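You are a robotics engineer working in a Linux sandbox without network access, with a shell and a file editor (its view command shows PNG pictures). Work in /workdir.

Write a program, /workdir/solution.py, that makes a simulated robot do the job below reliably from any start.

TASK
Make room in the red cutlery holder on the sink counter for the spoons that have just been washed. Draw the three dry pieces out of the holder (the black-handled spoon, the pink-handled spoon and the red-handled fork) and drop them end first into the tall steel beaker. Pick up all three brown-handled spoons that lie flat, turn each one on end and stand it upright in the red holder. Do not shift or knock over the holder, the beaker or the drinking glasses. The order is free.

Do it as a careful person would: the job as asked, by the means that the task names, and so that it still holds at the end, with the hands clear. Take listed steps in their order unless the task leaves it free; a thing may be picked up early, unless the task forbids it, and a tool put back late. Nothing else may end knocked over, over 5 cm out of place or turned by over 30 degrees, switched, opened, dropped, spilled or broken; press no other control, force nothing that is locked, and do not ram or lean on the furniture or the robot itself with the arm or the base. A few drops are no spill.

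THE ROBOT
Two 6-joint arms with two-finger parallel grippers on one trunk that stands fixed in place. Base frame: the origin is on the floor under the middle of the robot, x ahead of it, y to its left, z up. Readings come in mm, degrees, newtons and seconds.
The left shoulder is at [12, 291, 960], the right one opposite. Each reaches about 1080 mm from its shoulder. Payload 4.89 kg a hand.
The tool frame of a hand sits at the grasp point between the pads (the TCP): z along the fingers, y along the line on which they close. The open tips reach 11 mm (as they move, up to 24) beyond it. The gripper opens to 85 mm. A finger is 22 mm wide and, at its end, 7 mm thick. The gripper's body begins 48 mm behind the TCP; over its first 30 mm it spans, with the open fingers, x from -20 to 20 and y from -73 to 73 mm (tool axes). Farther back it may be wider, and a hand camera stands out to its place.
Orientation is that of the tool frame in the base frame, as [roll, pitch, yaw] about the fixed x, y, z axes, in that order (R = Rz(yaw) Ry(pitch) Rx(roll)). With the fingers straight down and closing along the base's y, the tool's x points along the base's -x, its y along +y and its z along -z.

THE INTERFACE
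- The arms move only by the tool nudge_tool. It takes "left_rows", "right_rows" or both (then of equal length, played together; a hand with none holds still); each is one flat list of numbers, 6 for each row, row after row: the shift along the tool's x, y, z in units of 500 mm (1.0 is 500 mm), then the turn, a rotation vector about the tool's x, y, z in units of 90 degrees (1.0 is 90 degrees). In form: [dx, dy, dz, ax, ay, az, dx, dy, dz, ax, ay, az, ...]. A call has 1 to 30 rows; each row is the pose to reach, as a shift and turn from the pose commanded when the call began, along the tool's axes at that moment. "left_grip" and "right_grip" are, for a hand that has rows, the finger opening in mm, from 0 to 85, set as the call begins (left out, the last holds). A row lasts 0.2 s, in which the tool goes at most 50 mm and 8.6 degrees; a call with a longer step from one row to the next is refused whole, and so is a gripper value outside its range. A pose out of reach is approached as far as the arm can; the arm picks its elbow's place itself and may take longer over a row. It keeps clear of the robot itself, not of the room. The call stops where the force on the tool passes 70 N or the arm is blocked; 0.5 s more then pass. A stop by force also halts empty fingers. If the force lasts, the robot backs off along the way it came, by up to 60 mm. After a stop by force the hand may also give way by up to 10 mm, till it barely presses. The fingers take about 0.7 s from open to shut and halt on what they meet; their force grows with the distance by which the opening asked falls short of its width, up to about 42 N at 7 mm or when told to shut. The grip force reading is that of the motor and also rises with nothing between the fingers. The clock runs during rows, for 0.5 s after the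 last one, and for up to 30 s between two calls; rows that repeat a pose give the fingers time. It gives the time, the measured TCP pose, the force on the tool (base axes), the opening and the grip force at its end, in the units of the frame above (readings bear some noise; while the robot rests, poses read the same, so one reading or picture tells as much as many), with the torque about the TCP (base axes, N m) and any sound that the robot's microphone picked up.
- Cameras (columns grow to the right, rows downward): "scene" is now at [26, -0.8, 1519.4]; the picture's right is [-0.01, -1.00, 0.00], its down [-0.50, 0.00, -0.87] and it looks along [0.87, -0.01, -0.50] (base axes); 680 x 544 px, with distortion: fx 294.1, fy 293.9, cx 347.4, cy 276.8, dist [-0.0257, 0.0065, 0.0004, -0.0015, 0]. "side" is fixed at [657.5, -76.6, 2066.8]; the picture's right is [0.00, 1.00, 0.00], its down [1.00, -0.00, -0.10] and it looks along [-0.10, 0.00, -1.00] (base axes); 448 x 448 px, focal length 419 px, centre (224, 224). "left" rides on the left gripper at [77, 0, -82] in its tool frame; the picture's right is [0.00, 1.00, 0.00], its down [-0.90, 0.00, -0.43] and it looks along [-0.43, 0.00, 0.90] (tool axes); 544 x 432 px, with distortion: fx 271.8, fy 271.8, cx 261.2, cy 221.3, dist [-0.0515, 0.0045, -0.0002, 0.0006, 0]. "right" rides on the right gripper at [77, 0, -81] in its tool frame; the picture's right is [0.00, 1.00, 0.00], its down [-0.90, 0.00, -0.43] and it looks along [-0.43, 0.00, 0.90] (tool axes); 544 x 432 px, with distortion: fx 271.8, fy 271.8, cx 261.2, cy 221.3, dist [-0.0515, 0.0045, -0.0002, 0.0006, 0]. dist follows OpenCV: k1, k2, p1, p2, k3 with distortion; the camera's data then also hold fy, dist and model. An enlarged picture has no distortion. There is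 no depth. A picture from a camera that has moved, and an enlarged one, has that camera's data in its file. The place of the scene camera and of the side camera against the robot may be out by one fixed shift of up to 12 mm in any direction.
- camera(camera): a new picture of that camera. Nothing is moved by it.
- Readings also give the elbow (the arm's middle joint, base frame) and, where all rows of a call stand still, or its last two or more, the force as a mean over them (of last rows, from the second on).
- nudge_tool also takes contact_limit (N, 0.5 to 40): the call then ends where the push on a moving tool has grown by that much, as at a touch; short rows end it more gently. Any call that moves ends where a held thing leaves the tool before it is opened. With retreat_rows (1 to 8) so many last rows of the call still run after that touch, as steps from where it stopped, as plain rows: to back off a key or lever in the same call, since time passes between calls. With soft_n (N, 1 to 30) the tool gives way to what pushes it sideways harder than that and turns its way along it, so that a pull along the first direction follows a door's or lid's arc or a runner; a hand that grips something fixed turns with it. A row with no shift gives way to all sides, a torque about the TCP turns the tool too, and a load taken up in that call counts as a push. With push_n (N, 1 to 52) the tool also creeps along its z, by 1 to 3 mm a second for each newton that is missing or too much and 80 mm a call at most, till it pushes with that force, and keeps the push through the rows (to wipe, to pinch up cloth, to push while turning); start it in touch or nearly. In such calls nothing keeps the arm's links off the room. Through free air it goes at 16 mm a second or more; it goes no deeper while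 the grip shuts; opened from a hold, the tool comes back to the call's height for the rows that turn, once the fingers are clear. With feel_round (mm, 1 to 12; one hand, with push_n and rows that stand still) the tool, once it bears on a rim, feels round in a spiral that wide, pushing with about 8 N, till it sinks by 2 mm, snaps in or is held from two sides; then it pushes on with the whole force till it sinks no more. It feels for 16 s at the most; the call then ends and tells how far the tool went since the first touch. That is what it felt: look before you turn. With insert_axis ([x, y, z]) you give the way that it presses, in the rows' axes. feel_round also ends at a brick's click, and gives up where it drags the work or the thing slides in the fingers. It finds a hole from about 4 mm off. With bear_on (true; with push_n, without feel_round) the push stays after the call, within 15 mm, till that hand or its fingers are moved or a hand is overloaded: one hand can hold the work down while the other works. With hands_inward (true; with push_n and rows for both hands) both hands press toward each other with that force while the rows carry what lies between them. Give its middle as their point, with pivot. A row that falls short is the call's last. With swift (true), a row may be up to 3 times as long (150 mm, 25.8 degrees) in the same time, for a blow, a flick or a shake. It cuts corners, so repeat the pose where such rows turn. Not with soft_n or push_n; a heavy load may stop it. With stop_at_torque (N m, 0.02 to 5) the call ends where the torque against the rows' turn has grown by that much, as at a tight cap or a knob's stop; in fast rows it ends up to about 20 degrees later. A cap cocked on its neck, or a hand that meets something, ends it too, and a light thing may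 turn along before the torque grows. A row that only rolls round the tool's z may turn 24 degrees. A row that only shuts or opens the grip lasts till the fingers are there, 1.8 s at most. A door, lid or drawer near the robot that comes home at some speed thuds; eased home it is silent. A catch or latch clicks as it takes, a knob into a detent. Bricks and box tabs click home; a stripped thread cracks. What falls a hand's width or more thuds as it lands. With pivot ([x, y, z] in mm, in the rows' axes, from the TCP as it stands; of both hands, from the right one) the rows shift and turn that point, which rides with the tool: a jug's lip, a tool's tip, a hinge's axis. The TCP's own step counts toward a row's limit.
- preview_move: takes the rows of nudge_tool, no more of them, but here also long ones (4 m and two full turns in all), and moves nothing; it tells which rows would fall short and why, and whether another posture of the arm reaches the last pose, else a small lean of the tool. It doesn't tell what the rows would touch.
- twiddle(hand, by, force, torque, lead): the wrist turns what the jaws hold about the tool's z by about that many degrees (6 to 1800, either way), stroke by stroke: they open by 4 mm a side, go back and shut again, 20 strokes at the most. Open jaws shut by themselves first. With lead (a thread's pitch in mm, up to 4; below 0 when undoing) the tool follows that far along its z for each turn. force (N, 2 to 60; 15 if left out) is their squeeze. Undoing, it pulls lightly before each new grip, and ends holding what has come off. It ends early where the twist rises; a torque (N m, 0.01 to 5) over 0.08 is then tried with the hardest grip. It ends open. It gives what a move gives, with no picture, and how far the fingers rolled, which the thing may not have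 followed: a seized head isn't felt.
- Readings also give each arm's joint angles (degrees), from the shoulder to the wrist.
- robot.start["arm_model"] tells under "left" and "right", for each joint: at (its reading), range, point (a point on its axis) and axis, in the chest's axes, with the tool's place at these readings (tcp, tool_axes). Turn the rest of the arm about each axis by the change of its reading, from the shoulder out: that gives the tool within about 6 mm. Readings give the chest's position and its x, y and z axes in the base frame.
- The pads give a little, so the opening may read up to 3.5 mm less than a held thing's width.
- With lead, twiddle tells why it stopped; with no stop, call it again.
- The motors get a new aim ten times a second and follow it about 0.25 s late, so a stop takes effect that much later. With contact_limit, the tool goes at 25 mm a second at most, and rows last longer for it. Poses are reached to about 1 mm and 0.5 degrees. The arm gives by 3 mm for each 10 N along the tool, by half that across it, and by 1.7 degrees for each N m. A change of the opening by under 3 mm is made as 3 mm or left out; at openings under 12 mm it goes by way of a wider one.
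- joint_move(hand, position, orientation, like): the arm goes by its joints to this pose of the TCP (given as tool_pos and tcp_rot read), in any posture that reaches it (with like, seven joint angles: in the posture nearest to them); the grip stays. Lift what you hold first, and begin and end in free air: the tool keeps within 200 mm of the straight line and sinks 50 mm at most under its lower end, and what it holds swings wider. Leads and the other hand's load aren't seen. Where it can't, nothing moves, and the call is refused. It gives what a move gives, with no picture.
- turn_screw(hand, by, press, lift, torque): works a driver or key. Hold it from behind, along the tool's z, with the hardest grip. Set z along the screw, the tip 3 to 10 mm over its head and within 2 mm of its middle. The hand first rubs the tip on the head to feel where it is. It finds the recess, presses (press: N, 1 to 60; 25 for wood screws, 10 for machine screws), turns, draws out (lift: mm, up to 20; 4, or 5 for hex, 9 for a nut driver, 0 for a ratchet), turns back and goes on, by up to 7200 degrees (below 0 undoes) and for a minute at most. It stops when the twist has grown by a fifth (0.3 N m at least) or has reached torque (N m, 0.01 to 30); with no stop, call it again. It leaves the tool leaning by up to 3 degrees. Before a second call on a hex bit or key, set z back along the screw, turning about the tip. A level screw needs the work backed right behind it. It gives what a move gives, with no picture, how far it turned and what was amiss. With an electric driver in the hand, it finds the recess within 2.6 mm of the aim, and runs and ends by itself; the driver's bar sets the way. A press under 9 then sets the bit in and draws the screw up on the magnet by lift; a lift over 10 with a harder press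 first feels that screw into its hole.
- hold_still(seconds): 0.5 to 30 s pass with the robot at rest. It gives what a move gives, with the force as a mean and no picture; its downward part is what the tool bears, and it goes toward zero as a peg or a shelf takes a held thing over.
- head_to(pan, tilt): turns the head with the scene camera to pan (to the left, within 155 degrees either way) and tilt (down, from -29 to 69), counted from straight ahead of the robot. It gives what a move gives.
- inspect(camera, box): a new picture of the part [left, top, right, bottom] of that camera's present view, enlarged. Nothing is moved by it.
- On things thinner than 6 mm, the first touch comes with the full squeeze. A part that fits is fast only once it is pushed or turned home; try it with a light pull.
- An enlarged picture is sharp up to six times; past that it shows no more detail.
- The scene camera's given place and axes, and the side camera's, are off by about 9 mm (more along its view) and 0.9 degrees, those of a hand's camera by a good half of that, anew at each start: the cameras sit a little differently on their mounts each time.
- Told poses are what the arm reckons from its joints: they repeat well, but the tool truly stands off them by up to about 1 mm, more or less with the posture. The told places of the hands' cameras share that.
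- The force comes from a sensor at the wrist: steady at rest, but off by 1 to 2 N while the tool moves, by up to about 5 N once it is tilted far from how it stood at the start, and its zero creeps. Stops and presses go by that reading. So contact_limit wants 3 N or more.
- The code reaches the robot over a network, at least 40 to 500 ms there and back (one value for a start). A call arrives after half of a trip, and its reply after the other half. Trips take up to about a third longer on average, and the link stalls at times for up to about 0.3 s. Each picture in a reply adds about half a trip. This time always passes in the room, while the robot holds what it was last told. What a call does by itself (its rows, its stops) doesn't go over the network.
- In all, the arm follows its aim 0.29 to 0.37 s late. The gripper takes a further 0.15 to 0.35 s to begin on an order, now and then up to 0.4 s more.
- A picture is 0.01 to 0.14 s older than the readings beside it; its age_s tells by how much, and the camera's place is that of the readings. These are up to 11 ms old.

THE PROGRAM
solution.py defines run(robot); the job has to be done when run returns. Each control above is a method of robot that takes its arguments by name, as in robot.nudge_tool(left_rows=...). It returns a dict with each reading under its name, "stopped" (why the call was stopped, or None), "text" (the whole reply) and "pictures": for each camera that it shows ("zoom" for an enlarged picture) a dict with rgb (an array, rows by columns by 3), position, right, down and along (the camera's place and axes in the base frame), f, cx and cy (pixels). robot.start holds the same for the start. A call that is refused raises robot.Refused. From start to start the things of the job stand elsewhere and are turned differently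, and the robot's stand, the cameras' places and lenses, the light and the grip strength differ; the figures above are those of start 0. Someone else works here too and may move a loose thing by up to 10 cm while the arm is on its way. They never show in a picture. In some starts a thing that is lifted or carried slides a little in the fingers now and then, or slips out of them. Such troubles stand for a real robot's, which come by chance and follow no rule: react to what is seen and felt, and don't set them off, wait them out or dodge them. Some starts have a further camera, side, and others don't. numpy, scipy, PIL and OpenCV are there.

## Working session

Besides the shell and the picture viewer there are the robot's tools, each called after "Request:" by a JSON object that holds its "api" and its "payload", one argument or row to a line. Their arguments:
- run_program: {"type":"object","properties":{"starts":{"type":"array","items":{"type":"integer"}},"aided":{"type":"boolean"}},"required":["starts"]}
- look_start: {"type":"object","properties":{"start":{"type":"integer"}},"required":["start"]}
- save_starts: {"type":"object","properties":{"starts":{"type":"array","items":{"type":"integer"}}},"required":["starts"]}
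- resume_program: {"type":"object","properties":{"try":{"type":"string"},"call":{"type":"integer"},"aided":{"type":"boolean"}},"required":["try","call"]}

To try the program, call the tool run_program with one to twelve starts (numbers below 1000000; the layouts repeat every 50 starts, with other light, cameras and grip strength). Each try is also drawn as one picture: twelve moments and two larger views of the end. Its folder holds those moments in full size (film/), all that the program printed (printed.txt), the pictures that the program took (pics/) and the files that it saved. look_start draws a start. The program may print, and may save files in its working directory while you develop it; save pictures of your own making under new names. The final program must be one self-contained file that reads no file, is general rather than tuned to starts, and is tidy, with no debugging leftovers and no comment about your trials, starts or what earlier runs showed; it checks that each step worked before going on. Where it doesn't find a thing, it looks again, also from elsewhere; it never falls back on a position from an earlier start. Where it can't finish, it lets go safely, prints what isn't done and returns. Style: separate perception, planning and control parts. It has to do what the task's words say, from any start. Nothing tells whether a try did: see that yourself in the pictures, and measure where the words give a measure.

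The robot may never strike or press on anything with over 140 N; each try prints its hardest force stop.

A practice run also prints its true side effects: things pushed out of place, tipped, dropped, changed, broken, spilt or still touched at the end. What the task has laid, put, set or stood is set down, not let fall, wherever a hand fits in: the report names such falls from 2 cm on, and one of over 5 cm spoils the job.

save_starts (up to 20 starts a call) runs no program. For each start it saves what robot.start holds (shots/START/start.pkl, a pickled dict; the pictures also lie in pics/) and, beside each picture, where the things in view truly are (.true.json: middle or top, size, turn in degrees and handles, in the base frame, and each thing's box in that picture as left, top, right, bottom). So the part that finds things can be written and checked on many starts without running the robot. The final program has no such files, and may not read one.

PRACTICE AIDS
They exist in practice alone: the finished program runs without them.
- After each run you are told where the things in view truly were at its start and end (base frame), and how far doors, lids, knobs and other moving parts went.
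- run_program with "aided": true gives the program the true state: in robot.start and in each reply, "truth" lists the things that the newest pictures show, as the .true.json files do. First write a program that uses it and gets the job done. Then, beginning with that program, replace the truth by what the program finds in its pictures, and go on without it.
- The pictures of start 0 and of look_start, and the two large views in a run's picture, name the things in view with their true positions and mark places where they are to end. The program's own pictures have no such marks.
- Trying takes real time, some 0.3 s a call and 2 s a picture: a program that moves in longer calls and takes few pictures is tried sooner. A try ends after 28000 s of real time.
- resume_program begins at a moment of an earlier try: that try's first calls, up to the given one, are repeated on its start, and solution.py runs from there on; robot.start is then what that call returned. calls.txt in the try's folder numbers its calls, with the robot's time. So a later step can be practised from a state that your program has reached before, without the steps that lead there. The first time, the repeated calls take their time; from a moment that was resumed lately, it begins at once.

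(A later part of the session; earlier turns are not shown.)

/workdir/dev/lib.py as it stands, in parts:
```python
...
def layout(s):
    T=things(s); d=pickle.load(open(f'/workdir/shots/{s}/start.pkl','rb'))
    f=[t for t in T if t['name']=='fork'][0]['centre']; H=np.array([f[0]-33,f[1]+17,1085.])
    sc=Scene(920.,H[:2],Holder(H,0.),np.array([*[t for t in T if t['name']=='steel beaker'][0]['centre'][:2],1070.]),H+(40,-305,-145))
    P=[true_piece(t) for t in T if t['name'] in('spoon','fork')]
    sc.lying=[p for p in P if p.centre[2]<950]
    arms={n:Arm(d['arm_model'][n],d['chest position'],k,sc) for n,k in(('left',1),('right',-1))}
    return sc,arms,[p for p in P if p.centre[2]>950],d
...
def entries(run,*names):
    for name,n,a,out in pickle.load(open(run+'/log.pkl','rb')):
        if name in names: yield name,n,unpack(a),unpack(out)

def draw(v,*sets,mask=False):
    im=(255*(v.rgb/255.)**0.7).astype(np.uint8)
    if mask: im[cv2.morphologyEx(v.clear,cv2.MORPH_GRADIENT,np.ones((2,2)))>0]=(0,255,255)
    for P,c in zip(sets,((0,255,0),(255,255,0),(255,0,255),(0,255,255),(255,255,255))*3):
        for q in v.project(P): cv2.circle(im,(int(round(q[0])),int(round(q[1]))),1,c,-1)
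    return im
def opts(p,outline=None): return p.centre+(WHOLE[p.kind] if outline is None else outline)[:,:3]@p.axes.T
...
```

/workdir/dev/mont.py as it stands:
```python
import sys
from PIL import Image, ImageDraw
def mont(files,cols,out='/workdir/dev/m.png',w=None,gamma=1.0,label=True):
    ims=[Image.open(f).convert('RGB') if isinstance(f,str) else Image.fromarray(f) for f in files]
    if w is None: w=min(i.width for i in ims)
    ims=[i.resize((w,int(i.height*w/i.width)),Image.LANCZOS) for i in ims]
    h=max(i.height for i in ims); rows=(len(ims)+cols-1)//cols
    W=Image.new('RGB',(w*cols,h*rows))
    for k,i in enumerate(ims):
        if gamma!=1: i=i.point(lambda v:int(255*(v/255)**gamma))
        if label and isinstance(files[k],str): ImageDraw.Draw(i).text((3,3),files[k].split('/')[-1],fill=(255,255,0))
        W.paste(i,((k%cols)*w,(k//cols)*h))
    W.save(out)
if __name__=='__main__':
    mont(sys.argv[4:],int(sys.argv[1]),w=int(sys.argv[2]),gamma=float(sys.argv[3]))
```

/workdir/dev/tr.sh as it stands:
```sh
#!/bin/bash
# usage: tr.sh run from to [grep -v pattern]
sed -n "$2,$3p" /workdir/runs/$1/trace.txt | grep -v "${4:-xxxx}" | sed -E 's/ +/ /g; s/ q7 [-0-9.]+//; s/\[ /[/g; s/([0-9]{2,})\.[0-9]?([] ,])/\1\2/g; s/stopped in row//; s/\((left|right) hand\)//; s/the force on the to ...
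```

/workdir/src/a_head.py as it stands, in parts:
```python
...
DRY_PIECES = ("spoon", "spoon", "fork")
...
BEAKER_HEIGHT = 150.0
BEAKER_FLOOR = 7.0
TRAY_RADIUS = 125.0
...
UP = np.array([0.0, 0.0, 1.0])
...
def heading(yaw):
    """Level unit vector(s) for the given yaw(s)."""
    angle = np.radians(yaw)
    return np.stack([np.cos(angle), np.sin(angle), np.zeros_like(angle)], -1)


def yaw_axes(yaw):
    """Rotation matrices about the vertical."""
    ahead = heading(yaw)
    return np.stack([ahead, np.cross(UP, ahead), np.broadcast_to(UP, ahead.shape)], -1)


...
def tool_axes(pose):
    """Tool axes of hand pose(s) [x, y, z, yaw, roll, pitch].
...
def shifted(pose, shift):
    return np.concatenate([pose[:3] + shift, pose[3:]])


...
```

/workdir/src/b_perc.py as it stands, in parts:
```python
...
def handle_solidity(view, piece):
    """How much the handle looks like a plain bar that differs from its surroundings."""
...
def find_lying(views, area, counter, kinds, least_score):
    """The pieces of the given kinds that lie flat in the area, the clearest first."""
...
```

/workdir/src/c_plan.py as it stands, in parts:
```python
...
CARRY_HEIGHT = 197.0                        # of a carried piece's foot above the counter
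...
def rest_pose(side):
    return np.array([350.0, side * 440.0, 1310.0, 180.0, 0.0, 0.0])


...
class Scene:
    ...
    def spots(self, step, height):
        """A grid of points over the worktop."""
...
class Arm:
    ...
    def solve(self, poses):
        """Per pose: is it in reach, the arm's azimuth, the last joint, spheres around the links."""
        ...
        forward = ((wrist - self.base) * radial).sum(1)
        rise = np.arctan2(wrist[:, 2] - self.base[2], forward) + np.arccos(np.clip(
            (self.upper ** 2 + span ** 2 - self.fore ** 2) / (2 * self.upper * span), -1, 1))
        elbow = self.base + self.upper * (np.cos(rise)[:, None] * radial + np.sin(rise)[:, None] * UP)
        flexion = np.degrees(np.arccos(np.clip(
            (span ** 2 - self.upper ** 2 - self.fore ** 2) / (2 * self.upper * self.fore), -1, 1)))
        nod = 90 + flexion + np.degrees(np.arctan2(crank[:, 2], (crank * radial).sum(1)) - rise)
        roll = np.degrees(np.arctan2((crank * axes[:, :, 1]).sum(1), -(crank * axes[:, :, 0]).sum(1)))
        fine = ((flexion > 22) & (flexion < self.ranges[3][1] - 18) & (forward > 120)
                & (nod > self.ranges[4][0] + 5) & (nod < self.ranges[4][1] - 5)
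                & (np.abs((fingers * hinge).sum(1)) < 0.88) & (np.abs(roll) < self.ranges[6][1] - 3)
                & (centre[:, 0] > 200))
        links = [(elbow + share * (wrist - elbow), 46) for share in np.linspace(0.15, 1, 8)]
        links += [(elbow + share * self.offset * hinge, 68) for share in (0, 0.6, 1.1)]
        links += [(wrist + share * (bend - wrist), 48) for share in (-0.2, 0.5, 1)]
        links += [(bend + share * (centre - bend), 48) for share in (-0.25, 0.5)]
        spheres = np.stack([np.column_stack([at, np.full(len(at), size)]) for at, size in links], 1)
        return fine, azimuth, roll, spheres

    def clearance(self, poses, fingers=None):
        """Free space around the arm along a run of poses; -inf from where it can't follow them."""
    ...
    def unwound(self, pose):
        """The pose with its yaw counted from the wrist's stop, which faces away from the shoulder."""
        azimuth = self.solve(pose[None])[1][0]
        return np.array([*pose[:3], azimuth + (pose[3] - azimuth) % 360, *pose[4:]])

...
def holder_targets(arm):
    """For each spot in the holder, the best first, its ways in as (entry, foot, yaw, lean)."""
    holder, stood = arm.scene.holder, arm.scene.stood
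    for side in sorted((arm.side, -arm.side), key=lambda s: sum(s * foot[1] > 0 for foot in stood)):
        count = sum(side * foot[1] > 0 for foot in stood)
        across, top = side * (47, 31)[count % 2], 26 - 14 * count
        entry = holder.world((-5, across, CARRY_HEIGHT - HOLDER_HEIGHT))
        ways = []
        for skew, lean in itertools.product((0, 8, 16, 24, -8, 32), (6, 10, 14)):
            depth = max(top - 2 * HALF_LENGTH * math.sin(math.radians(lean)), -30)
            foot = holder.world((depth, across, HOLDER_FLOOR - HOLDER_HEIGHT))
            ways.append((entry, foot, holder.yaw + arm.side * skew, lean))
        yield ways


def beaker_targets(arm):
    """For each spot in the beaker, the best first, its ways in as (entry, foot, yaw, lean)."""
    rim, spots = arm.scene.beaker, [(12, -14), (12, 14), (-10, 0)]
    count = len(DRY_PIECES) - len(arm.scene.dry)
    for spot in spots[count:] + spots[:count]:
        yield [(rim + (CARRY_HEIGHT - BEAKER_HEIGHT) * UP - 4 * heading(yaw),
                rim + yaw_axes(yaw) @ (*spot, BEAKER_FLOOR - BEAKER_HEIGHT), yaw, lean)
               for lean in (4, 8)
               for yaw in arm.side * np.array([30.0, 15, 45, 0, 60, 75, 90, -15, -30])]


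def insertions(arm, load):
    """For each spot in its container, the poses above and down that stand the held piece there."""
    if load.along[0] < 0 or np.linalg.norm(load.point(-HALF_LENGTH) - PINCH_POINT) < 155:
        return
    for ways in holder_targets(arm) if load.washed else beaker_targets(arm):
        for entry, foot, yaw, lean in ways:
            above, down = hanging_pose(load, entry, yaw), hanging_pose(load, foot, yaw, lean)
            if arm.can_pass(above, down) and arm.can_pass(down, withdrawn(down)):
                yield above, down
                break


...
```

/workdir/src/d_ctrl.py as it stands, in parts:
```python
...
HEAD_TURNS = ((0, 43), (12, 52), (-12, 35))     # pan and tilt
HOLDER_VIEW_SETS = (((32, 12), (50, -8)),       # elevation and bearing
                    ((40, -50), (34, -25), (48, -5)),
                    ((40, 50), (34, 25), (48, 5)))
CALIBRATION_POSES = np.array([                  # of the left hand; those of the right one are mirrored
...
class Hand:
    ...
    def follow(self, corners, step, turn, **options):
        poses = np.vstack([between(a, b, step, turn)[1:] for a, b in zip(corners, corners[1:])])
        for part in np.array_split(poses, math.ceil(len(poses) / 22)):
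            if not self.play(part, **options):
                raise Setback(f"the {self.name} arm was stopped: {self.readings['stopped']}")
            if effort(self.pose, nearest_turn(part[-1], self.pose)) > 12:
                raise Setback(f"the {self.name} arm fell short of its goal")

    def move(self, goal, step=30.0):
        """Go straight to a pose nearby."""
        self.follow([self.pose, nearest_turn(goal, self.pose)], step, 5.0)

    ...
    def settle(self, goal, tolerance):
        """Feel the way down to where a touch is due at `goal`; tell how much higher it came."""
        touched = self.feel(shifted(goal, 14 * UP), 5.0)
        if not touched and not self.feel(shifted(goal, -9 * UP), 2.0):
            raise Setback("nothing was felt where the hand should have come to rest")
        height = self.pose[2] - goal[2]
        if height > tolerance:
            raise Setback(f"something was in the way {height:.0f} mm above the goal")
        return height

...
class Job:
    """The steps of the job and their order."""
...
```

```bash
cd /workdir && grep -n 'Setback\|^>' runs/011_start5/trace.txt | cut -c1-70 | tr '\n' '|' | cut -c1-2500; n=$(grep -n '176 mm' runs/011_start5/trace.txt | head -1 | cut -d: -f1); echo; dev/tr.sh 011_start5 $((n-30)) $((n+3))
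```

```text
4:> survey|9:> calibrate right|26:> draw|37:> deliver|50:Setback: nothing was felt where the hand should have come to rest|52:> deliver|65:Setback: nothing was felt where the hand should have come to rest|67:> deliver|79:Setback: a spoon slipped out of the fingers|80:> draw|82:Setback: the right arm was stopped: stopped in row 7 (right hand): |83:> draw|103:> deliver|114:Setback: something was in the way 90 mm above the goal|116:> deliver|131:> draw|143:> deliver|154:Setback: something was in the way 176 mm above the goal|156:> deliver|167:Setback: something was in the way 175 mm above the goal|169:> deliver|180:Setback: something was in the way 173 mm above the goal|182:> lay_down|189:> draw|195:Setback: the right arm fell short of its goal|196:> draw|208:> draw|214:> draw|218:Setback: the right arm fell short of its goal|219:> draw|223:Setback: the right arm fell short of its goal|224:> draw|236:> pick|237:> view_lying right spoon[ 597.2 -215.7  925.1] y-150 e0 s0.52|247:> deliver|263:Setback: something was in the way 176 mm above the goal|265:> deliver|276:Setback: something was in the way 174 mm above the goal|278:> deliver|289:Setback: something was in the way 175 mm above the goal|291:> lay_down|298:> pick|299:> view_lying right spoon[ 597.2 -215.7  925.1] y-150 e0 s0.53|310:> deliver|325:Setback: something was in the way 176 mm above the goal|327:> deliver|338:Setback: something was in the way 175 mm above the goal|340:> deliver|351:Setback: something was in the way 175 mm above the goal|353:> lay_down|360:> pick|361:> view_lying right spoon[ 597.2 -215.7  925.1] y150 e0 s0.55|372:> deliver|388:Setback: something was in the way 176 mm above the goal|390:> deliver|401:Setback: something was in the way 175 mm above the goal|403:> deliver|414:Setback: something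 was in the way 176 mm above the goal|416:> lay_down|

 #97 t278 r [606 -326 1220 -30 0. 51] o 6.7 F [-0.7, 1.3, 3.4] 
 #98 t282 r [609 -328 1133 -29 0.3 49] o 6.7 F [-1.3, 1.2, 2.9] 
 #99 t284 r [609 -328 1121 -29 0.1 49] o 6.7 F [-0.4, -0.2, 3.5]  9 : TOUCH
 T spoo(641,-347,1016 y-30 t81 f924) fork(619,-333,1017 y173 t90 f924)
 find_beaker 0.6s None 
 #101 t286 r [609 -328 1121 -29 -0.1 49] o 16 F [-0.1, 0.6, 3.0] 
 #102 t288 r [578 -310 1175 -30 -0.1 49] o 16 F [-0.1, 1.3, 2.8] 
> draw
 #103 t290 r [657 -13 1093 6.2 -0.2 65] o 85 F [-0.7, -1.2, 3.2] 
 T fork(618,-333,1016 y150 t90 f924)
 find_holder 1.6s [789 19 1086] y0.4 
 #105 t294 r [664 35 1135 -7.2 0.2 47] o 85 F [0.0, 0.5, 1.9] 
 find_holder 1.4s [789 19 1086] y0.1 
 find_standing 4.3s spoon[801 38 1012] y15 e69 s0.93 
 #107 t301 r [664 35 1135 -7.3 0.2 47] o 39 F [-0.3, 0.1, 2.2] 
 #108 t303 r [803 40 1155 13 -0.6 37] o 39 F [-0.1, -0.7, 1.6] 
 #109 t307 r [826 45 1112 13 -0.5 37] o 39 F [-0.4, -0.5, 1.8] 
 #110 t308 r [826 45 1112 13 -0.5 37] o 30 F [-0.5, -0.2, 2.1] 
 #111 t312 r [772 60 1312 3.6 -0.2 58] o 30 F [0.2, -0.4, 2.1] 
> deliver
 T spoo(787,60,1211 y161 t91 f1118)
 find_held 0.6s spoon[785 60 1208] y168 e89 s0.68 was spoon[784 60 1210 ] y131 e90 s0.93
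 #113 t317 r [614 -210 1154 -90 0.1 24] o 30 F [-0.5, 1.1, 0.9] 
 T spoo(614,-166,1062 y-90 t57 f982)
 find_beaker 0.5s [615 -331 1071] 
 #115 t322 r [603 -323 1314 -29 -0.1 57] o 30 F [-0.4, 2.2, 3.1] 
 T spoo(614,-330,1213 y64 t90 f1120)
 find_held 0.6s spoon[613 -330 1208] y49 e90 s0.53 was spoon[612 -329 1210] y34 e90 s0.68
 #117 t324 r [602 -323 1316 -29 -0.1 57] o 30 F [-0.6, 0.7, 2.5] 
 #118 t325 r [602 -323 1303 -30 -0.2 57] o 30 F [-0.6, 1.1, 5.5]  5 : TOUCH
Setback: something was in the way 176 mm above the goal
 #119 t327 r [603 -323 1343 -29 -0.1 57] o 30 F [-0.5, 1.0, 2.6] 
> deliver
 T fork(618,-333,1016 y-157 t90 f924) spoo(613,-330,1242 y41 t90 f1149)
```

```bash
cd /workdir && W=230 dev/tr.sh 011_start5 67 128 find_holder; echo ......; dev/tr.sh 011_start7 204 250
```

```text
> deliver
 T spoo(638,-327,1238 y-32 t86 f1146)
 find_held 0.6s spoon[637 -327 1232] y-34 e86 s0.82 was spoon[637 -327 1231] y-31 e86 s0.84
 #56 t151 r [615 -210 1153 -90 -0.2 25 ] o 29 F [-0.3, 1.6, 0.9] 
 T spoo(615,-146,1068 y-90 t44 f1001)
 find_beaker 0.7s [615 -331 1071] 
 #58 t155 r [595 -319 1321 -30 -0.1 72 ] o 29 F [-1.3, 2.6, 4.2] 
 T spoo(611,-329,1213 y145 t91 f1121)
 find_held 0.6s spoon[611 -329 1207] y-146 e90 s0.82 was spoon[611 -330 1210] y157 e90 s0.82
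 #60 t157 r [595 -320 1324 -29 -0.1 72 ] o 29 F [-0.4, 1.6, 3.7] 
 #61 t162 r [599 -321 1238 -30 -0.1 69] o 29 F [-1.2, 0.9, 4.4] 
 #62 t166 r [603 -325 1150 -29 0.3 68 ] o 0.0 F [-1.2, 1.2, 5.0]  18 : the held thing left the tool; the commanded pose is now the measured one 
Setback: a spoon slipped out of the fingers
> draw
 #63 t168 r [573 -156 1150 -30 0.3 68 ] o 85 F [-1.2, 1.8, 4.4]  7 : the arm was blocked (arm near the robot's body); the commanded pose is now the 
Setback: the right arm was stopped:  7 : the arm was blocked (arm near the robot's body); the commanded pose is now the measured one
> draw
 #64 t175 r [599 -144 1119 -84 -0.1 11 ] o 85 F [-0.6, 1.8, 1.0] 
 #65 t179 r [653 -111 1135 159 0.4 34] o 85 F [-1.3, -0.6, -0.4] 
 #66 t184 r [705 -83 1112 50 0.1 57] o 85 F [0.0, -1.0, 1.6] 
 T spoo(633,-342,1013 y-30 t72 f924)
 #68 t187 r [663 -29 1097 36 -0.1 63] o 85 F [0.4, -2.3, 2.7] 
 #70 t195 r [626 -81 1110 166 -0.3 38] o 85 F [-0.4, 0.0, 0.0] 
 #71 t200 r [588 -132 1123 -63 0.1 13] o 85 F [0.4, 1.6, 0.6] 
 #72 t204 r [663 8. 1131 5.1 0.1 49] o 85 F [-0.4, -0.3, 2.8] 
 find_standing 9.6s fork[820 2. 1017] y5 e80 s0.83; spoon[801 37 1012] y17 e69 s0.73 
 #74 t217 r [662 8. 1130 5.1 0.1 49] o 25 F [-0.2, -0.8, 1.9] 
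 #75 t223 r [624 -61 1141 -109 0.2 29 ] o 25 F [-0.1, 2.0, 0.6] 
 #76 t227 r [587 -127 1149 141 -0.2 9.6] o 25 F [-0.2, 0.9, 0.6] 
 #77 t231 r [835 -30 1154 87 8.3 52] o 25 F [-0.8, -2.0, -0.5] 
 #78 t234 r [836 -6.6 1114 87 7.8 52] o 25 F [0.2, -1.9, 0.3] 
 #79 t235 r [836 -6.6 1114 87 7.9 52] o 7.1 F [-0.7, -1.7, 0.4] 
 #80 t239 r [782 -31 1307 77 -0.2 53] o 7.1 F [-0.4, -2.4, 0.7] 
> deliver
 T fork(785,-20,1209 y-118 t90 f1117) spoo(804,39,1013 y16 t70 f924)
 #82 t245 r [720 -391 1154 149 0.1 25] o 7.1 F [-0.6, -0.4, -0.2] 
 T fork(751,-410,1062 y150 t90 f975)
 find_beaker 0.5s [616 -332 1071] 
 #84 t250 r [603 -325 1304 -136 0. 21] o 7.1 F [-0.5, 1.4, -0.2] 
 #85 t254 r [603 -325 1309 -29 -0.2 53] o 7.1 F [-1.3, 1.4, 3.1] 
 T fork(618,-335,1208 y146 t90 f1115)
 #87 t255 r [603 -326 1307 -30 0.2 53] o 7.1 F [-1.0, 1.6, 3.2] 
 #88 t259 r [619 -326 1220 -30 0.1 51] o 7.1 F [-0.3, 1.1, 3.2] 
 #89 t261 r [622 -327 1209 -29 0.1 51] o 6.7 F [-0.6, 0.4, 3.7]  5 : TOUCH
Setback: something was in the way 90 mm above the goal
 #90 t263 r [622 -327 1329 -30 0.1 51] o 6.7 F [-0.6, 1.6, 2.0] 
> deliver
 T spoo(637,-345,1015 y-32 t76 f924) fork(634,-333,1228 y147 t90 f1135)
 #92 t267 r [614 -211 1153 -90 -0.1 25] o 6.7 F [-0.6, 2.1, 1.1] 
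 T fork(615,-179,1055 y-89 t90 f967)
 find_beaker 0.7s [615 -331 1071] 
 #94 t272 r [603 -325 1308 -30 0.2 53] o 6.7 F [-1.5, 2.0, 2.6] 
 T fork(619,-333,1204 y152 t90 f1111)
 #96 t273 r [603 -323 1309 -29 -0.2 53] o 6.7 F [-0.6, 1.5, 2.7] 
 #97 t278 r [606 -326 1220 -30 0. 51] o 6.7 F [-0.7, 1.3, 3.4] 
 #98 t282 r [609 -328 1133 -29 0.3 49] o 6.7 F [-1.3, 1.2, 2.9] 
 #99 t284 r [609 -328 1121 -29 0.1 49] o 6.7 F [-0.4, -0.2, 3.5]  9 : TOUCH
 T spoo(641,-347,1016 y-30 t81 f924) fork(619,-333,1017 y173 t90 f924)
 find_beaker 0.6s None 
......
 #153 t423 r [663 37 1133 -7.8 -0.1 47] o 84 F [-1.1, -0.4, -1.6] 
 find_holder 1.5s [787 20 1085 ] y-0.1 
 find_standing 3.5s 
> pick
> view_lying right spoon[596 -170 924 ] y150 e0 s0.81
 #155 t430 r [547 -141 1035 -30 0.4 25] o 84 F [-0.7, 0.9, -0.3] 
 find_lying 2.5s spoonB[595 -171 925 ] y150 e0 s0.83; spoonB[565 -28 925 ] y-172 e0 s0.73 
 #157 t435 r [547 -141 1034 -30 0.2 25] o 45 F [-0.5, 0.8, -0.4] 
 #158 t439 r [535 -136 1056 -140 0. 9.8] o 45 F [-0.9, 0.6, 0.2] 
 #159 t443 r [528 -133 988 150 -0.2 -32] o 45 F [-1.1, -0.1, 0.1] 
 #160 t445 r [529 -133 957 150 -0.1 -32 ] o 45 F [-0.8, 0.2, -0.5] 
 #161 t448 r [528 -132 943 150 -0. -32] o 45 F [-1.4, -0.3, 1.2]  11 : TOUCH
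 #162 t449 r [528 -133 945 150 -0.1 -32] o 45 F [-0.8, 0.3, -0.5] 
 #163 t450 r [529 -133 945 150 0.1 -31] o 0.0 F [-0.6, 0.1, -0.3] 
 #164 t452 r [529 -133 945 150 0.1 -31] o 45 F [-1.0, 0.1, -0.6] 
Setback: the fingers closed to 0 mm instead of 30 mm
 #165 t453 r [529 -133 965 150 0.1 -31] o 45 F [-0.6, 0.4, -1.1] 
> pick
> view_lying right spoonB[595 -171 925 ] y150 e0 s0.83
 #166 t456 r [653 -171 1036 -179 -0.3 24] o 85 F [-1.7, 0.3, 1.2] 
 T spoo(651,-133,924 y150 t0 f920)
 find_lying 2.8s spoonB[651 -132 925 ] y150 e0 s0.89; spoonB[578 60 925 ] y0 e0 s0.76; spoonB[566 -27 925 ] y-172 e0 s0.74 
 #168 t461 r [701 -161 1036 150 0.5 24] o 85 F [-1.1, 0.0, 0.7] 
 find_lying 2.8s spoonB[652 -132 925 ] y150 e0 s0.90; spoonB[568 -27 925 ] y-172 e0 s0.68 
 #170 t466 r [702 -161 1036 150 0.5 24] o 30 F [-0.9, -0.2, 1.0] 
 #171 t470 r [701 -161 1036 -109 0.2 11] o 30 F [-0.3, -0.1, 0.5] 
 #172 t474 r [666 -140 988 -29 0.1 0.1] o 30 F [-0.3, 0.3, 0.3] 
 #173 t476 r [666 -140 957 -29 0.1 0.1] o 30 F [-0.8, 0.4, 0.0] 
 #174 t479 r [666 -139 942 -29 0. 0.1] o 30 F [-0.8, 0.5, 0.8]  10 : TOUCH
 #175 t480 r [665 -139 943 -29 0. 0.1] o 30 F [-0.5, 0.6, 0.2] 
 #176 t481 r [665 -139 943 -29 0. 0.1] o 14 F [-0.6, 0.8, 0.5] 
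 #177 t482 r [666 -140 988 -29 -0.2 -0.4] o 14 F [-0.5, 0.5, -0.1] 
> lay_down
 #178 t484 r [653 -134 988 -29 0. 0.1] o 14 F [-0.1, 0.4, -0.3] 
 #179 t486 r [653 -133 958 -29 0. 0.1] o 14 F [0.0, 0.4, 0.1] 
 #180 t489 r [653 -133 943 -29 0.1 0.1] o 14 F [-1.5, 0.0, 2.4]  11 : TOUCH
 #181 t490 r [653 -133 943 -29 0.1 0.1] o 24 F [-0.8, 0.0, 0.4] 
 #182 t491 r [653 -134 989 -29 0.1 0.1] o 24 F [-0.6, 0.9, -0.3] 
> pick
> view_lying right spoonB[568 -27 925 ] y-172 e0 s0.68
 #183 t493 r [518 0.8 1036 -29 0.1 25] o 85 F [-0.8, 0.4, -0.4] 
 T spoo(639,-126,924 y150 t0 f920)
 find_lying 3.6s spoonB[639 -124 925 ] y151 e0 s0.83; spoonB[578 59 925 ] y0 e0 s0.81; spoonB[565 -27 925 ] y-172 e0 s0.74 
 #185 t499 r [517 1.1 1036 -29 0.1 25] o 29 F [-0.8, 0.1, -0.2] 
 #186 t501 r [581 -25 988 7.6 0. 0.1] o 29 F [-0.6, 0.9, 0.4] 
 #187 t504 r [581 -25 957 7.6 0. 0.2] o 29 F [-0.2, 0.4, 0.5] 
 #188 t506 r [581 -25 942 7.6 0.1 -0.3] o 29 F [-0.3, 0.2, 1.3]  11 : TOUCH
```

```bash
cd /workdir && cat src/a_head.py src/b_perc.py src/c_plan.py src/d_ctrl.py > solution.py && cat >> solution.py <<'E'

import pickle
def run(robot):
    job=Job(robot); rng=np.random.default_rng(1); out=[]
    for h in job.hands: h.move(rest_pose(h.side),42)
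    for h in job.hands:
        s=h.side
        base=np.array([560,s*200,1200,180-s*110,0,25.])
        h.follow([h.arm.unwound(h.pose),h.arm.unwound(base)],40,7)
        n=0
        while n<260:
            g=np.array([rng.uniform(400,860),s*rng.uniform(-330,300),rng.uniform(945,1330),180-s*rng.uniform(-40,200),0,rng.uniform(-35,80)])
            st=h.arm.unwound(h.pose); P=np.linspace(st,h.arm.unwound(g),31)[1:]
            fine,az,_,_=h.arm.solve(P)
            if not fine.all() or abs(P[-1,3]-st[3])>170 or (-s*az).max()<30: continue
            n+=1; ax=tool_axes(st)
            turns=Rotation.from_matrix(ax.T@tool_axes(P)).as_rotvec(degrees=True)
            rows=np.hstack([(P[:,:3]-st[:3])@ax/500,turns/90])
            r=robot.preview_move(**{h.name+'_rows':[float(x) for x in rows.ravel()]})
            out.append((h.name,P,r['text']))
        h.follow([h.arm.unwound(h.pose),h.arm.unwound(rest_pose(s))],40,7)
    pickle.dump(out,open('probe.pkl','wb'))
E
```

```text
(no output)
```

Request:
{"api": "run_program", "payload": {
  "starts": [0],
  "aided": true
}}

```text
start 0: the program ran to its end; ended at 241 s after 526 calls; force stops 0; side effects: none; picture: runs/012_start0/film.png
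truly, at the start (base frame, mm): spoon middle [791.0, 1.0, 1011.0], turned -1.0 degrees; steel beaker middle [633.0, -370.0, 995.0], turned -99.0 degrees; fork middle [823.0, 3.0, 1016.0], turned 0.0 degrees; spoon middle [804.0, 39.0, 1013.0], turned 16.0 degrees; spoon middle [721.0, 349.0, 927.0], turned -39.0 degrees; cutlery holder top [790.0, 20.0, 924.0], turned -90.0 degrees; spoon middle [580.0, 60.0, 924.0], turned 0.0 degrees; spoon middle [607.0, -29.0, 924.0], turned -168.0 degrees
truly, at the end (base frame, mm): spoon middle [791.0, 1.0, 1011.0], turned -1.0 degrees; steel beaker middle [633.0, -370.0, 995.0], turned -99.0 degrees; fork middle [823.0, 3.0, 1016.0], turned 0.0 degrees; spoon middle [804.0, 39.0, 1013.0], turned 16.0 degrees; spoon middle [721.0, 349.0, 927.0], turned -39.0 degrees; cutlery holder top [790.0, 20.0, 924.0], turned -90.0 degrees; spoon middle [580.0, 60.0, 924.0], turned 0.0 degrees; spoon middle [607.0, -29.0, 924.0], turned -168.0 degrees
```

```bash
cd /workdir/dev && python3 - <<'E'
from lib import *
import re,collections
D=pickle.load(open('/workdir/runs/012_start0/probe.pkl','rb'))
c=collections.Counter(re.sub(r'[-0-9.]+','N',t)[:260] for _,_,t in D)
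for k,v in c.most_common(6): print(v,k)
print([t for _,_,t in D if 'body' in t][0][:600])
E
```

```text
504 every row is in reach
2 right hand would fall short: row N, N, N (row N: the arm would meet the robot's body; short by N mm and N degrees; no clear posture reaches the last pose from here; it does with the tool turned by [N, N, N] degrees about the base axes)
1 right hand would fall short: row N, N (row N: the arm would meet the robot's body; short by N mm and N degrees; another posture of the arm reaches the last pose)
1 right hand would fall short: row N, N (row N: the arm would meet the other arm; short by N mm and N degrees; no clear posture reaches the last pose from here; it does with the tool turned by [N, N, N] degrees about the base axes)
1 right hand would fall short: row N, N, N, N (row N: the arm would meet the robot's body; short by N mm and N degrees; no clear posture reaches the last pose from here; it does with the tool turned by [N, N, N] degrees about the base axes)
1 right hand would fall short: row N, N, N, N, N, N, N, N, N (row N: the arm would meet the robot's body; short by N mm and N degrees; another posture of the arm reaches the last pose)
right hand would fall short: row 29, 30 (row 29: the arm would meet the robot's body; short by 15.0 mm and 2.0 degrees; another posture of the arm reaches the last pose)
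```

```bash
cd /workdir/dev && python3 - <<'E'
from lib import *
import re
D=pickle.load(open('/workdir/runs/012_start0/probe.pkl','rb'))
sc,arms,_,_=layout(0)
ok=[]
for h,P,t in D:
    A=arms[h]; f,az,roll,S=A.solve(P); k=30
    if 'short' in t:
        k=int(re.search(r'row (\d+)',t).group(1))-1
        print(h[0],P[k].round(),'az',round(-A.side*az[k]),'elbow',S[k,8,:3].round(),S[k,10,:3].round(),'wrist',S[k,7,:3].round(),re.search(r': (the [^;]*)',t[25:]).group(1)[-14:],A.clearance(P[k:k+1]).round())
    ok+=[(-A.side*az[i],*S[i,8,:3]*(1,A.side,1)) for i in range(k)]
ok=np.array(ok)
for lo in range(-150,400,50):
    m=ok[(ok[:,1]>lo)&(ok[:,1]<lo+50)]
    if len(m): print(lo,m[m[:,0].argmax()].round(),m[m[:,2].argmin()].round())
A=arms['right']
for p in ([679,101,1103,-33,0,58],[695,112,1109,-39,0,59],[573,-156,1150,-30,0,68]):
    f,az,_,S=A.solve(np.array([p],float)); print(az,S[0,8],S[0,10],S[0,7])
print(A.base,A.offset,A.upper,A.fore)
E
```

```text
r [578. 210. 981. 347.  -0.  64.] az 55 elbow [ 242. -156. 1239.] [ 121.  -72. 1239.] wrist [ 431.  116. 1029.] e robot's body [44.]
r [ 476. -227. 1075.  317.   -0.   59.] az 33 elbow [  51. -426. 1385.] [ -30. -303. 1385.] wrist [ 320. -249. 1161.] e robot's body [146.]
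r [ 501.  246. 1177.  332.   -0.   47.] az 60 elbow [ 216. -155. 1253.] [  89.  -80. 1253.] wrist [ 410.  175. 1338.]  the other arm [-114.]
r [ 430. -158. 1129.  324.   -0.   59.] az 44 elbow [  29. -450. 1383.] [ -74. -344. 1383.] wrist [ 286. -199. 1226.] e robot's body [186.]
r [ 701.  -50. 1168.  328.   -0.   64.] az 35 elbow [ 225. -303. 1334.] [ 140. -183. 1334.] wrist [ 530.  -89. 1213.] e robot's body [86.]
r [ 494.  164. 1179.  336.   -0.   59.] az 59 elbow [ 169. -238. 1329.] [  42. -163. 1329.] wrist [ 369.   96. 1284.] e robot's body [-24.]
l [ 605.   60. 1198.   32.    0.   62.] az 39 elbow [ 152.  345. 1368.] [  58.  231. 1368.] wrist [ 442.  105. 1259.] e robot's body [160.]
l [ 583.  -58. 1283.   28.    0.   60.] az 48 elbow [ 174.  293. 1349.] [  64.  195. 1349.] wrist [ 435.    1. 1363.] e robot's body [55.]
l [ 634. -152. 1254.   20.    0.   63.] az 50 elbow [ 227.  224. 1298.] [ 114.  128. 1298.] wrist [ 480.  -75. 1308.] e robot's body [-3.]
l [ 674.   98. 1203.   42.    0.   60.] az 33 elbow [ 194.  332. 1354.] [ 112.  209. 1354.] wrist [ 515.  120. 1282.] e robot's body [125.]
l [ 431. -309. 1031.  207.    0.  -24.] az 60 elbow [ 219.  141. 1238.] [  90.   68. 1238.] wrist [ 412. -200. 1251.]  the other arm [-37.]
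l [ 697. -196. 1021.   23.    0.   61.] az 48 elbow [ 294.  156. 1196.] [ 184.   58. 1196.] wrist [ 544. -126. 1086.] e robot's body [20.]
l [ 483. -210. 1066.   12.    0.   60.] az 61 elbow [ 180.  201. 1304.] [  51.  130. 1304.] wrist [ 352. -112. 1143.] e robot's body [47.]
l [ 745.   92. 1143.   44.    0.   60.] az 31 elbow [ 258.  302. 1317.] [ 183.  175. 1317.] wrist [ 584.  107. 1220.] e robot's body [42.]
l [ 666.   -2. 1065.   36.    0.   59.] az 40 elbow [ 240.  269. 1314.] [ 145.  156. 1314.] wrist [ 513.   39. 1153.] e robot's body [69.]
l [ 516.  -98. 1233.   23.    0.   59.] az 54 elbow [ 152.  291. 1354.] [  33.  205. 1354.] wrist [ 380.  -26. 1324.] e robot's body [35.]
-100 [  31.  -73.  500. 1356.] [  31.  -56.  489. 1363.]
-50 [  37.  -30.  489. 1370.] [  28.   -6.  456. 1378.]
0 [  43.   29.  449. 1383.] [  16.   47.  424. 1385.]
50 [  55.   51.  433. 1385.] [  49.   98.  377. 1381.]
100 [  56.  118.  333. 1372.] [  56.  149.  288. 1354.]
150 [  65.  192.  139. 1250.] [  65.  192.  139. 1250.]
200 [  62.  203.  145. 1250.] [  59.  241.  120. 1200.]
250 [  56.  250.  134. 1210.] [  54.  278.  125. 1174.]
300 [  46.  307.  163. 1191.] [  46.  329.  145. 1142.]
350 [  38.  354.  194. 1168.] [  38.  354.  194. 1168.]
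[44.8] [ 261.4 -219.8 1276.4   68. ] [ 157.5 -115.3 1276.4   68. ] [ 534.    51.  1199.2   46. ]
[45.] [ 282.2 -198.  1246.5   68. ] [ 178.1  -93.7 1246.5   68. ] [ 558.7   78.2 1216.4   46. ]
[33.9] [ 123.3 -377.2 1378.1   68. ] [  41.  -255.  1378.1   68. ] [ 397.3 -192.7 1167.1   46. ]
[  60.  -419.8  960. ] 133.9366 425.0380985471819 391.98681625264743
```

```bash
cd /workdir/dev && python3 - <<'E'
from lib import *
import re
np.set_printoptions(precision=2)
D=pickle.load(open('/workdir/runs/012_start0/probe.pkl','rb'))
sc,arms,_,_=layout(0)
ok=[];bad=[]
def feat(A,P):
    f,az,roll,S=A.solve(P); return A.side*(tool_axes(P)[:,:,2]*heading(az+90)).sum(1)
for h,P,t in D:
    A=arms[h]; k=30; v=feat(A,P)
    if 'short' in t:
        k=int(re.search(r'row (\d+)',t).group(1))-1
        if 'body' in t: bad.append(v[k-1:k+1])
    ok.append(v[:k].max())
print(np.array(bad).T); print(np.sort(ok)[-25:])
print(feat(arms['right'],np.array([[679,101,1103,-33,0,58],[695,112,1109,-39,0,59],[573,-156,1150,-30,0,68.]])))
E
```

```text
[[0.83 0.83 0.84 0.82 0.84 0.83 0.84 0.83 0.83 0.83 0.83 0.83 0.82 0.83]
 [0.83 0.84 0.85 0.83 0.85 0.84 0.84 0.83 0.84 0.83 0.83 0.84 0.83 0.84]]
[0.82 0.82 0.83 0.83 0.83 0.83 0.83 0.83 0.83 0.83 0.83 0.83 0.84 0.84 0.84 0.84 0.84 0.84 0.84 0.85 0.86 0.86 0.87 0.88 0.88]
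[0.83 0.85 0.83]
```

```bash
cd /workdir && python3 - <<'E'
p='/workdir/src/c_plan.py'; s=open(p).read()
s=s.replace('''        fine = ((flexion > 22)''','''        fold = self.side * (fingers * hinge).sum(1)
        fine = ((flexion > 22)''')
s=s.replace('''& (np.abs((fingers * hinge).sum(1)) < 0.88) & (np''','''& (fold > -0.88) & (fold < 0.8) & (np''')
s=s.replace("& (centre[:, 0] > 200))","& (centre[:, 0] > 200) & (self.side * azimuth > -55))")
a=s.index('    rim, spots = arm.scene.beaker'); b=s.index('def insertions')
s=s[:a]+'''    rim, spots = arm.scene.beaker, [(-2, -12, 0), (-2, 12, 0), (-19, 0, 0)]
    count = len(DRY_PIECES) - len(arm.scene.dry)
    for spot in spots[count:] + spots[:count]:
        ways = []
        for lean, skew in itertools.product((8, 12), (30.0, 15, 45, 0, 60, 75, 90, -15, -30)):
            over = rim + yaw_axes(arm.side * skew) @ spot - BEAKER_HEIGHT * UP
            ways.append((over + CARRY_HEIGHT * UP, over + BEAKER_FLOOR * UP, arm.side * skew, lean))
        yield ways


'''+s[b:]
s=s.replace("(0, 8, 16, 24, -8, 32), (6, 10, 14))","(0, 8, 16, 24, -8, 32), (7, 10, 14))")
open(p,'w').write(s)
p='/workdir/src/a_head.py'; s=open(p).read()
s=s.replace('BEAKER_FLOOR = 7.0','BEAKER_FLOOR = 4.0')
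open(p,'w').write(s)
p='/workdir/src/d_ctrl.py'; s=open(p).read()
s=s.replace('''HOLDER_VIEW_SETS = (((32, 12), (50, -8)),       # elevation and bearing
                    ((40, -50), (34, -25), (48, -5)),
                    ((40, 50), (34, 25), (48, 5)))''','''HOLDER_VIEW_SETS = (((32, 12), (50, -8)),       # elevation and bearing
                    ((45, -35), (30, -5), (52, 10)),
                    ((35, 70), (30, 40), (50, 35)))''')
s=s.replace("shifted(goal, -9 * UP)","shifted(goal, -18 * UP)")
open(p,'w').write(s)
E
cd dev; export OMP_NUM_THREADS=1 OPENBLAS_NUM_THREADS=1; (python3 t4.py 0 > /tmp/o0 2>&1 & python3 t4.py 1 > /tmp/o1 2>&1; wait); sort -n /tmp/o0 /tmp/o1 | sed -E 's/\([-0-9,]*\)//g'; cd ..; grep -B3 'no room to put' runs/011_start7/trace.txt | sed -E 's/ +/ /g' | cut -c1-170 | head -12
```

```text
0 v270/25o0>-30 >-30 >-30 r32 rT150d56 r32 lT-30d16 l32 13
1 v270/25o0>-30 >-30 >-30 r32 l32 lT60d0 l32 14
2 v270/25o0>-30 >-30 >-30 r32 l32 lT90d0 l32 13
3 v270/25o0>-30 >-30 >-30 r32 r32 l32 12
4 v240/25o0>-30 >-30 >-30 r32 r32 lT-120d0 l32 14
5 v270/25o0>-30 >-30 >-30 rT90d0 r32 rT150d56 r32 lT30d51 l32 15
6 v240/25o0>-30 >-30 >-30 r32 l32 lT-150d38 l32 15
7 v270/25o0>-30 >-30 >-30 r32 l32 lT-150d56 l32 11
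8 v270/25o0>-30 >-30 >-30 r32 rT150d56 r32 lT-60d41 l32 12
9 v270/25o0>-45 >-30 >-30 r32 l32 lT-150d56 l32 11
10 v240/25o0>-30 >-30 >-30 r32 l32 rT-180d0 r32 11
11 v270/25o0>-30 >-30 >-30 r32 l32 lT-150d56 l32 14
12 v270/25o0>-30 >-30 >-30 rT90d0 r32 rT150d56 r32 lT120d0 l32 17
13 v270/25o0>-15 >-15 >-30 r32 l32 lT-150d98 l32 11
14 v240/25o0>-15 >-15 >-30 rT90d54 r32 rT-60d98 r32 lT-60d0 l32 18
15 v240/25o0>-15 >-30 >-30 rT60d0 r32 rT150d56 r32 lT-30d70 l32 13
16 v240/25o0>-30 >-30 >-30 r32 l32 lT-150d56 l32 12
17 v270/25o0>-15 >-15 >-30 l32 lT60d181 l32 lT60d283 l32 16
18 v270/25o0>-30 >-30 >-30 r32 rT-90d0 r32 lT60d49 l32 12
19 v270/25o0>-30 >-30 >-30 r32 l32 lT-150d56 l32 12
20 v270/25o0>-30 >-30 >-30 r32 r32 rT90d0 r32 11
21 v240/25o0>-15 >-30 >-30 l32 l32 lT60d0 l32 14
22 v240/25o0>-30 >-30 >-30 r32 l32 rT60d7 r32 10
23 v270/25o0>-30 >-30 >-30 l32 lT-120d75 l32 rT30d0 r32 13
24 v270/25o0>-45 >-45 >-30 r32 rT-60d0 r32 lT60d0 l32 11
25 v270/25o0>-30 >-30 >-30 r32 rT-60d0 r32 lT120d0 l32 14
26 v270/25o0>-30 >-30 >-30 r32 l32 lT150d0 l32 12
27 v270/25o0>-30 >-30 >-30 rT120d0 r32 rT150d41 r32 lT30d0 l32 15
28 v270/25o0>-45 >-30 >-30 r32 rT90d78 r32 lT60d0 l32 15
29 v270/25o0>-15 >-15 >-30 l32 lT60d181 l32 lT120d63 l32 15
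 #266 t701.6 l [ 609.7 -170.9 1152.5 -119.8 0.2 25.1] o 30.1 F [0.1, -1.1, -0.2] q7 90.3 
 T spoo(621,-152,1077 y-120 t57 f997)
 find_beaker 0.5s [ 549.3 -276.6 1069.8] 
Setback: there is no room to put the piece in
--
 #269 t704.0 l [ 609.9 -172. 1152.5 -119.8 0.2 25.1] o 30.1 F [0.1, -1.0, 0.0] q7 90.3 
 T spoo(621,-153,1077 y-120 t57 f997)
 find_beaker 0.5s [ 549.5 -276.9 1069.8] 
Setback: there is no room to put the piece in
--
 #272 t706.7 l [ 609.9 -172. 1151.5 -120.3 -0.1 24.7] o 30.1 F [0.0, -0.9, -0.3] q7 89.9 
 T spoo(621,-152,1076 y-121 t57 f996)
```

```bash
cd /workdir/dev && python3 - <<'E'
from lib import *
ims=[]
for n,k,a,out in entries('/workdir/runs/011_start5','find_lying'):
    if len(a[0])==1:
        v=a[0][0]; r=find_lying(a[0],a[1],a[2],['spoon','fork'],0.2)
        print([(p.kind,p.centre.round(),round(p.score,2),round(handle_solidity(v,p),2)) for p in r]); ims.append(draw(v,*[opts(p) for p in r[1:]]))
cv2.imwrite('/tmp/a.png',np.hstack(ims)[...,::-1])
E
```

```text
[('spoon', array([ 590., -219.,  926.]), np.float64(0.84), np.float64(1.0)), ('spoon', array([607., -98., 926.]), np.float64(0.78), np.float64(1.0)), ('fork', array([ 722., -221.,  926.]), np.float64(0.31), np.float64(0.81)), ('fork', array([ 568., -316.,  926.]), np.float64(0.21), np.float64(0.7))]
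[('spoon', array([ 594., -218.,  926.]), np.float64(0.87), np.float64(1.0)), ('spoon', array([608., -97., 926.]), np.float64(0.75), np.float64(1.0)), ('spoon', array([ 719., -173.,  926.]), np.float64(0.29), np.float64(0.67)), ('spoon', array([ 682., -355.,  926.]), np.float64(0.21), np.float64(0.58))]
[('spoon', array([ 598., -216.,  926.]), np.float64(0.81), np.float64(0.97)), ('spoon', array([608., -97., 926.]), np.float64(0.74), np.float64(1.0)), ('spoon', array([ 719., -174.,  926.]), np.float64(0.27), np.float64(0.62))]
```

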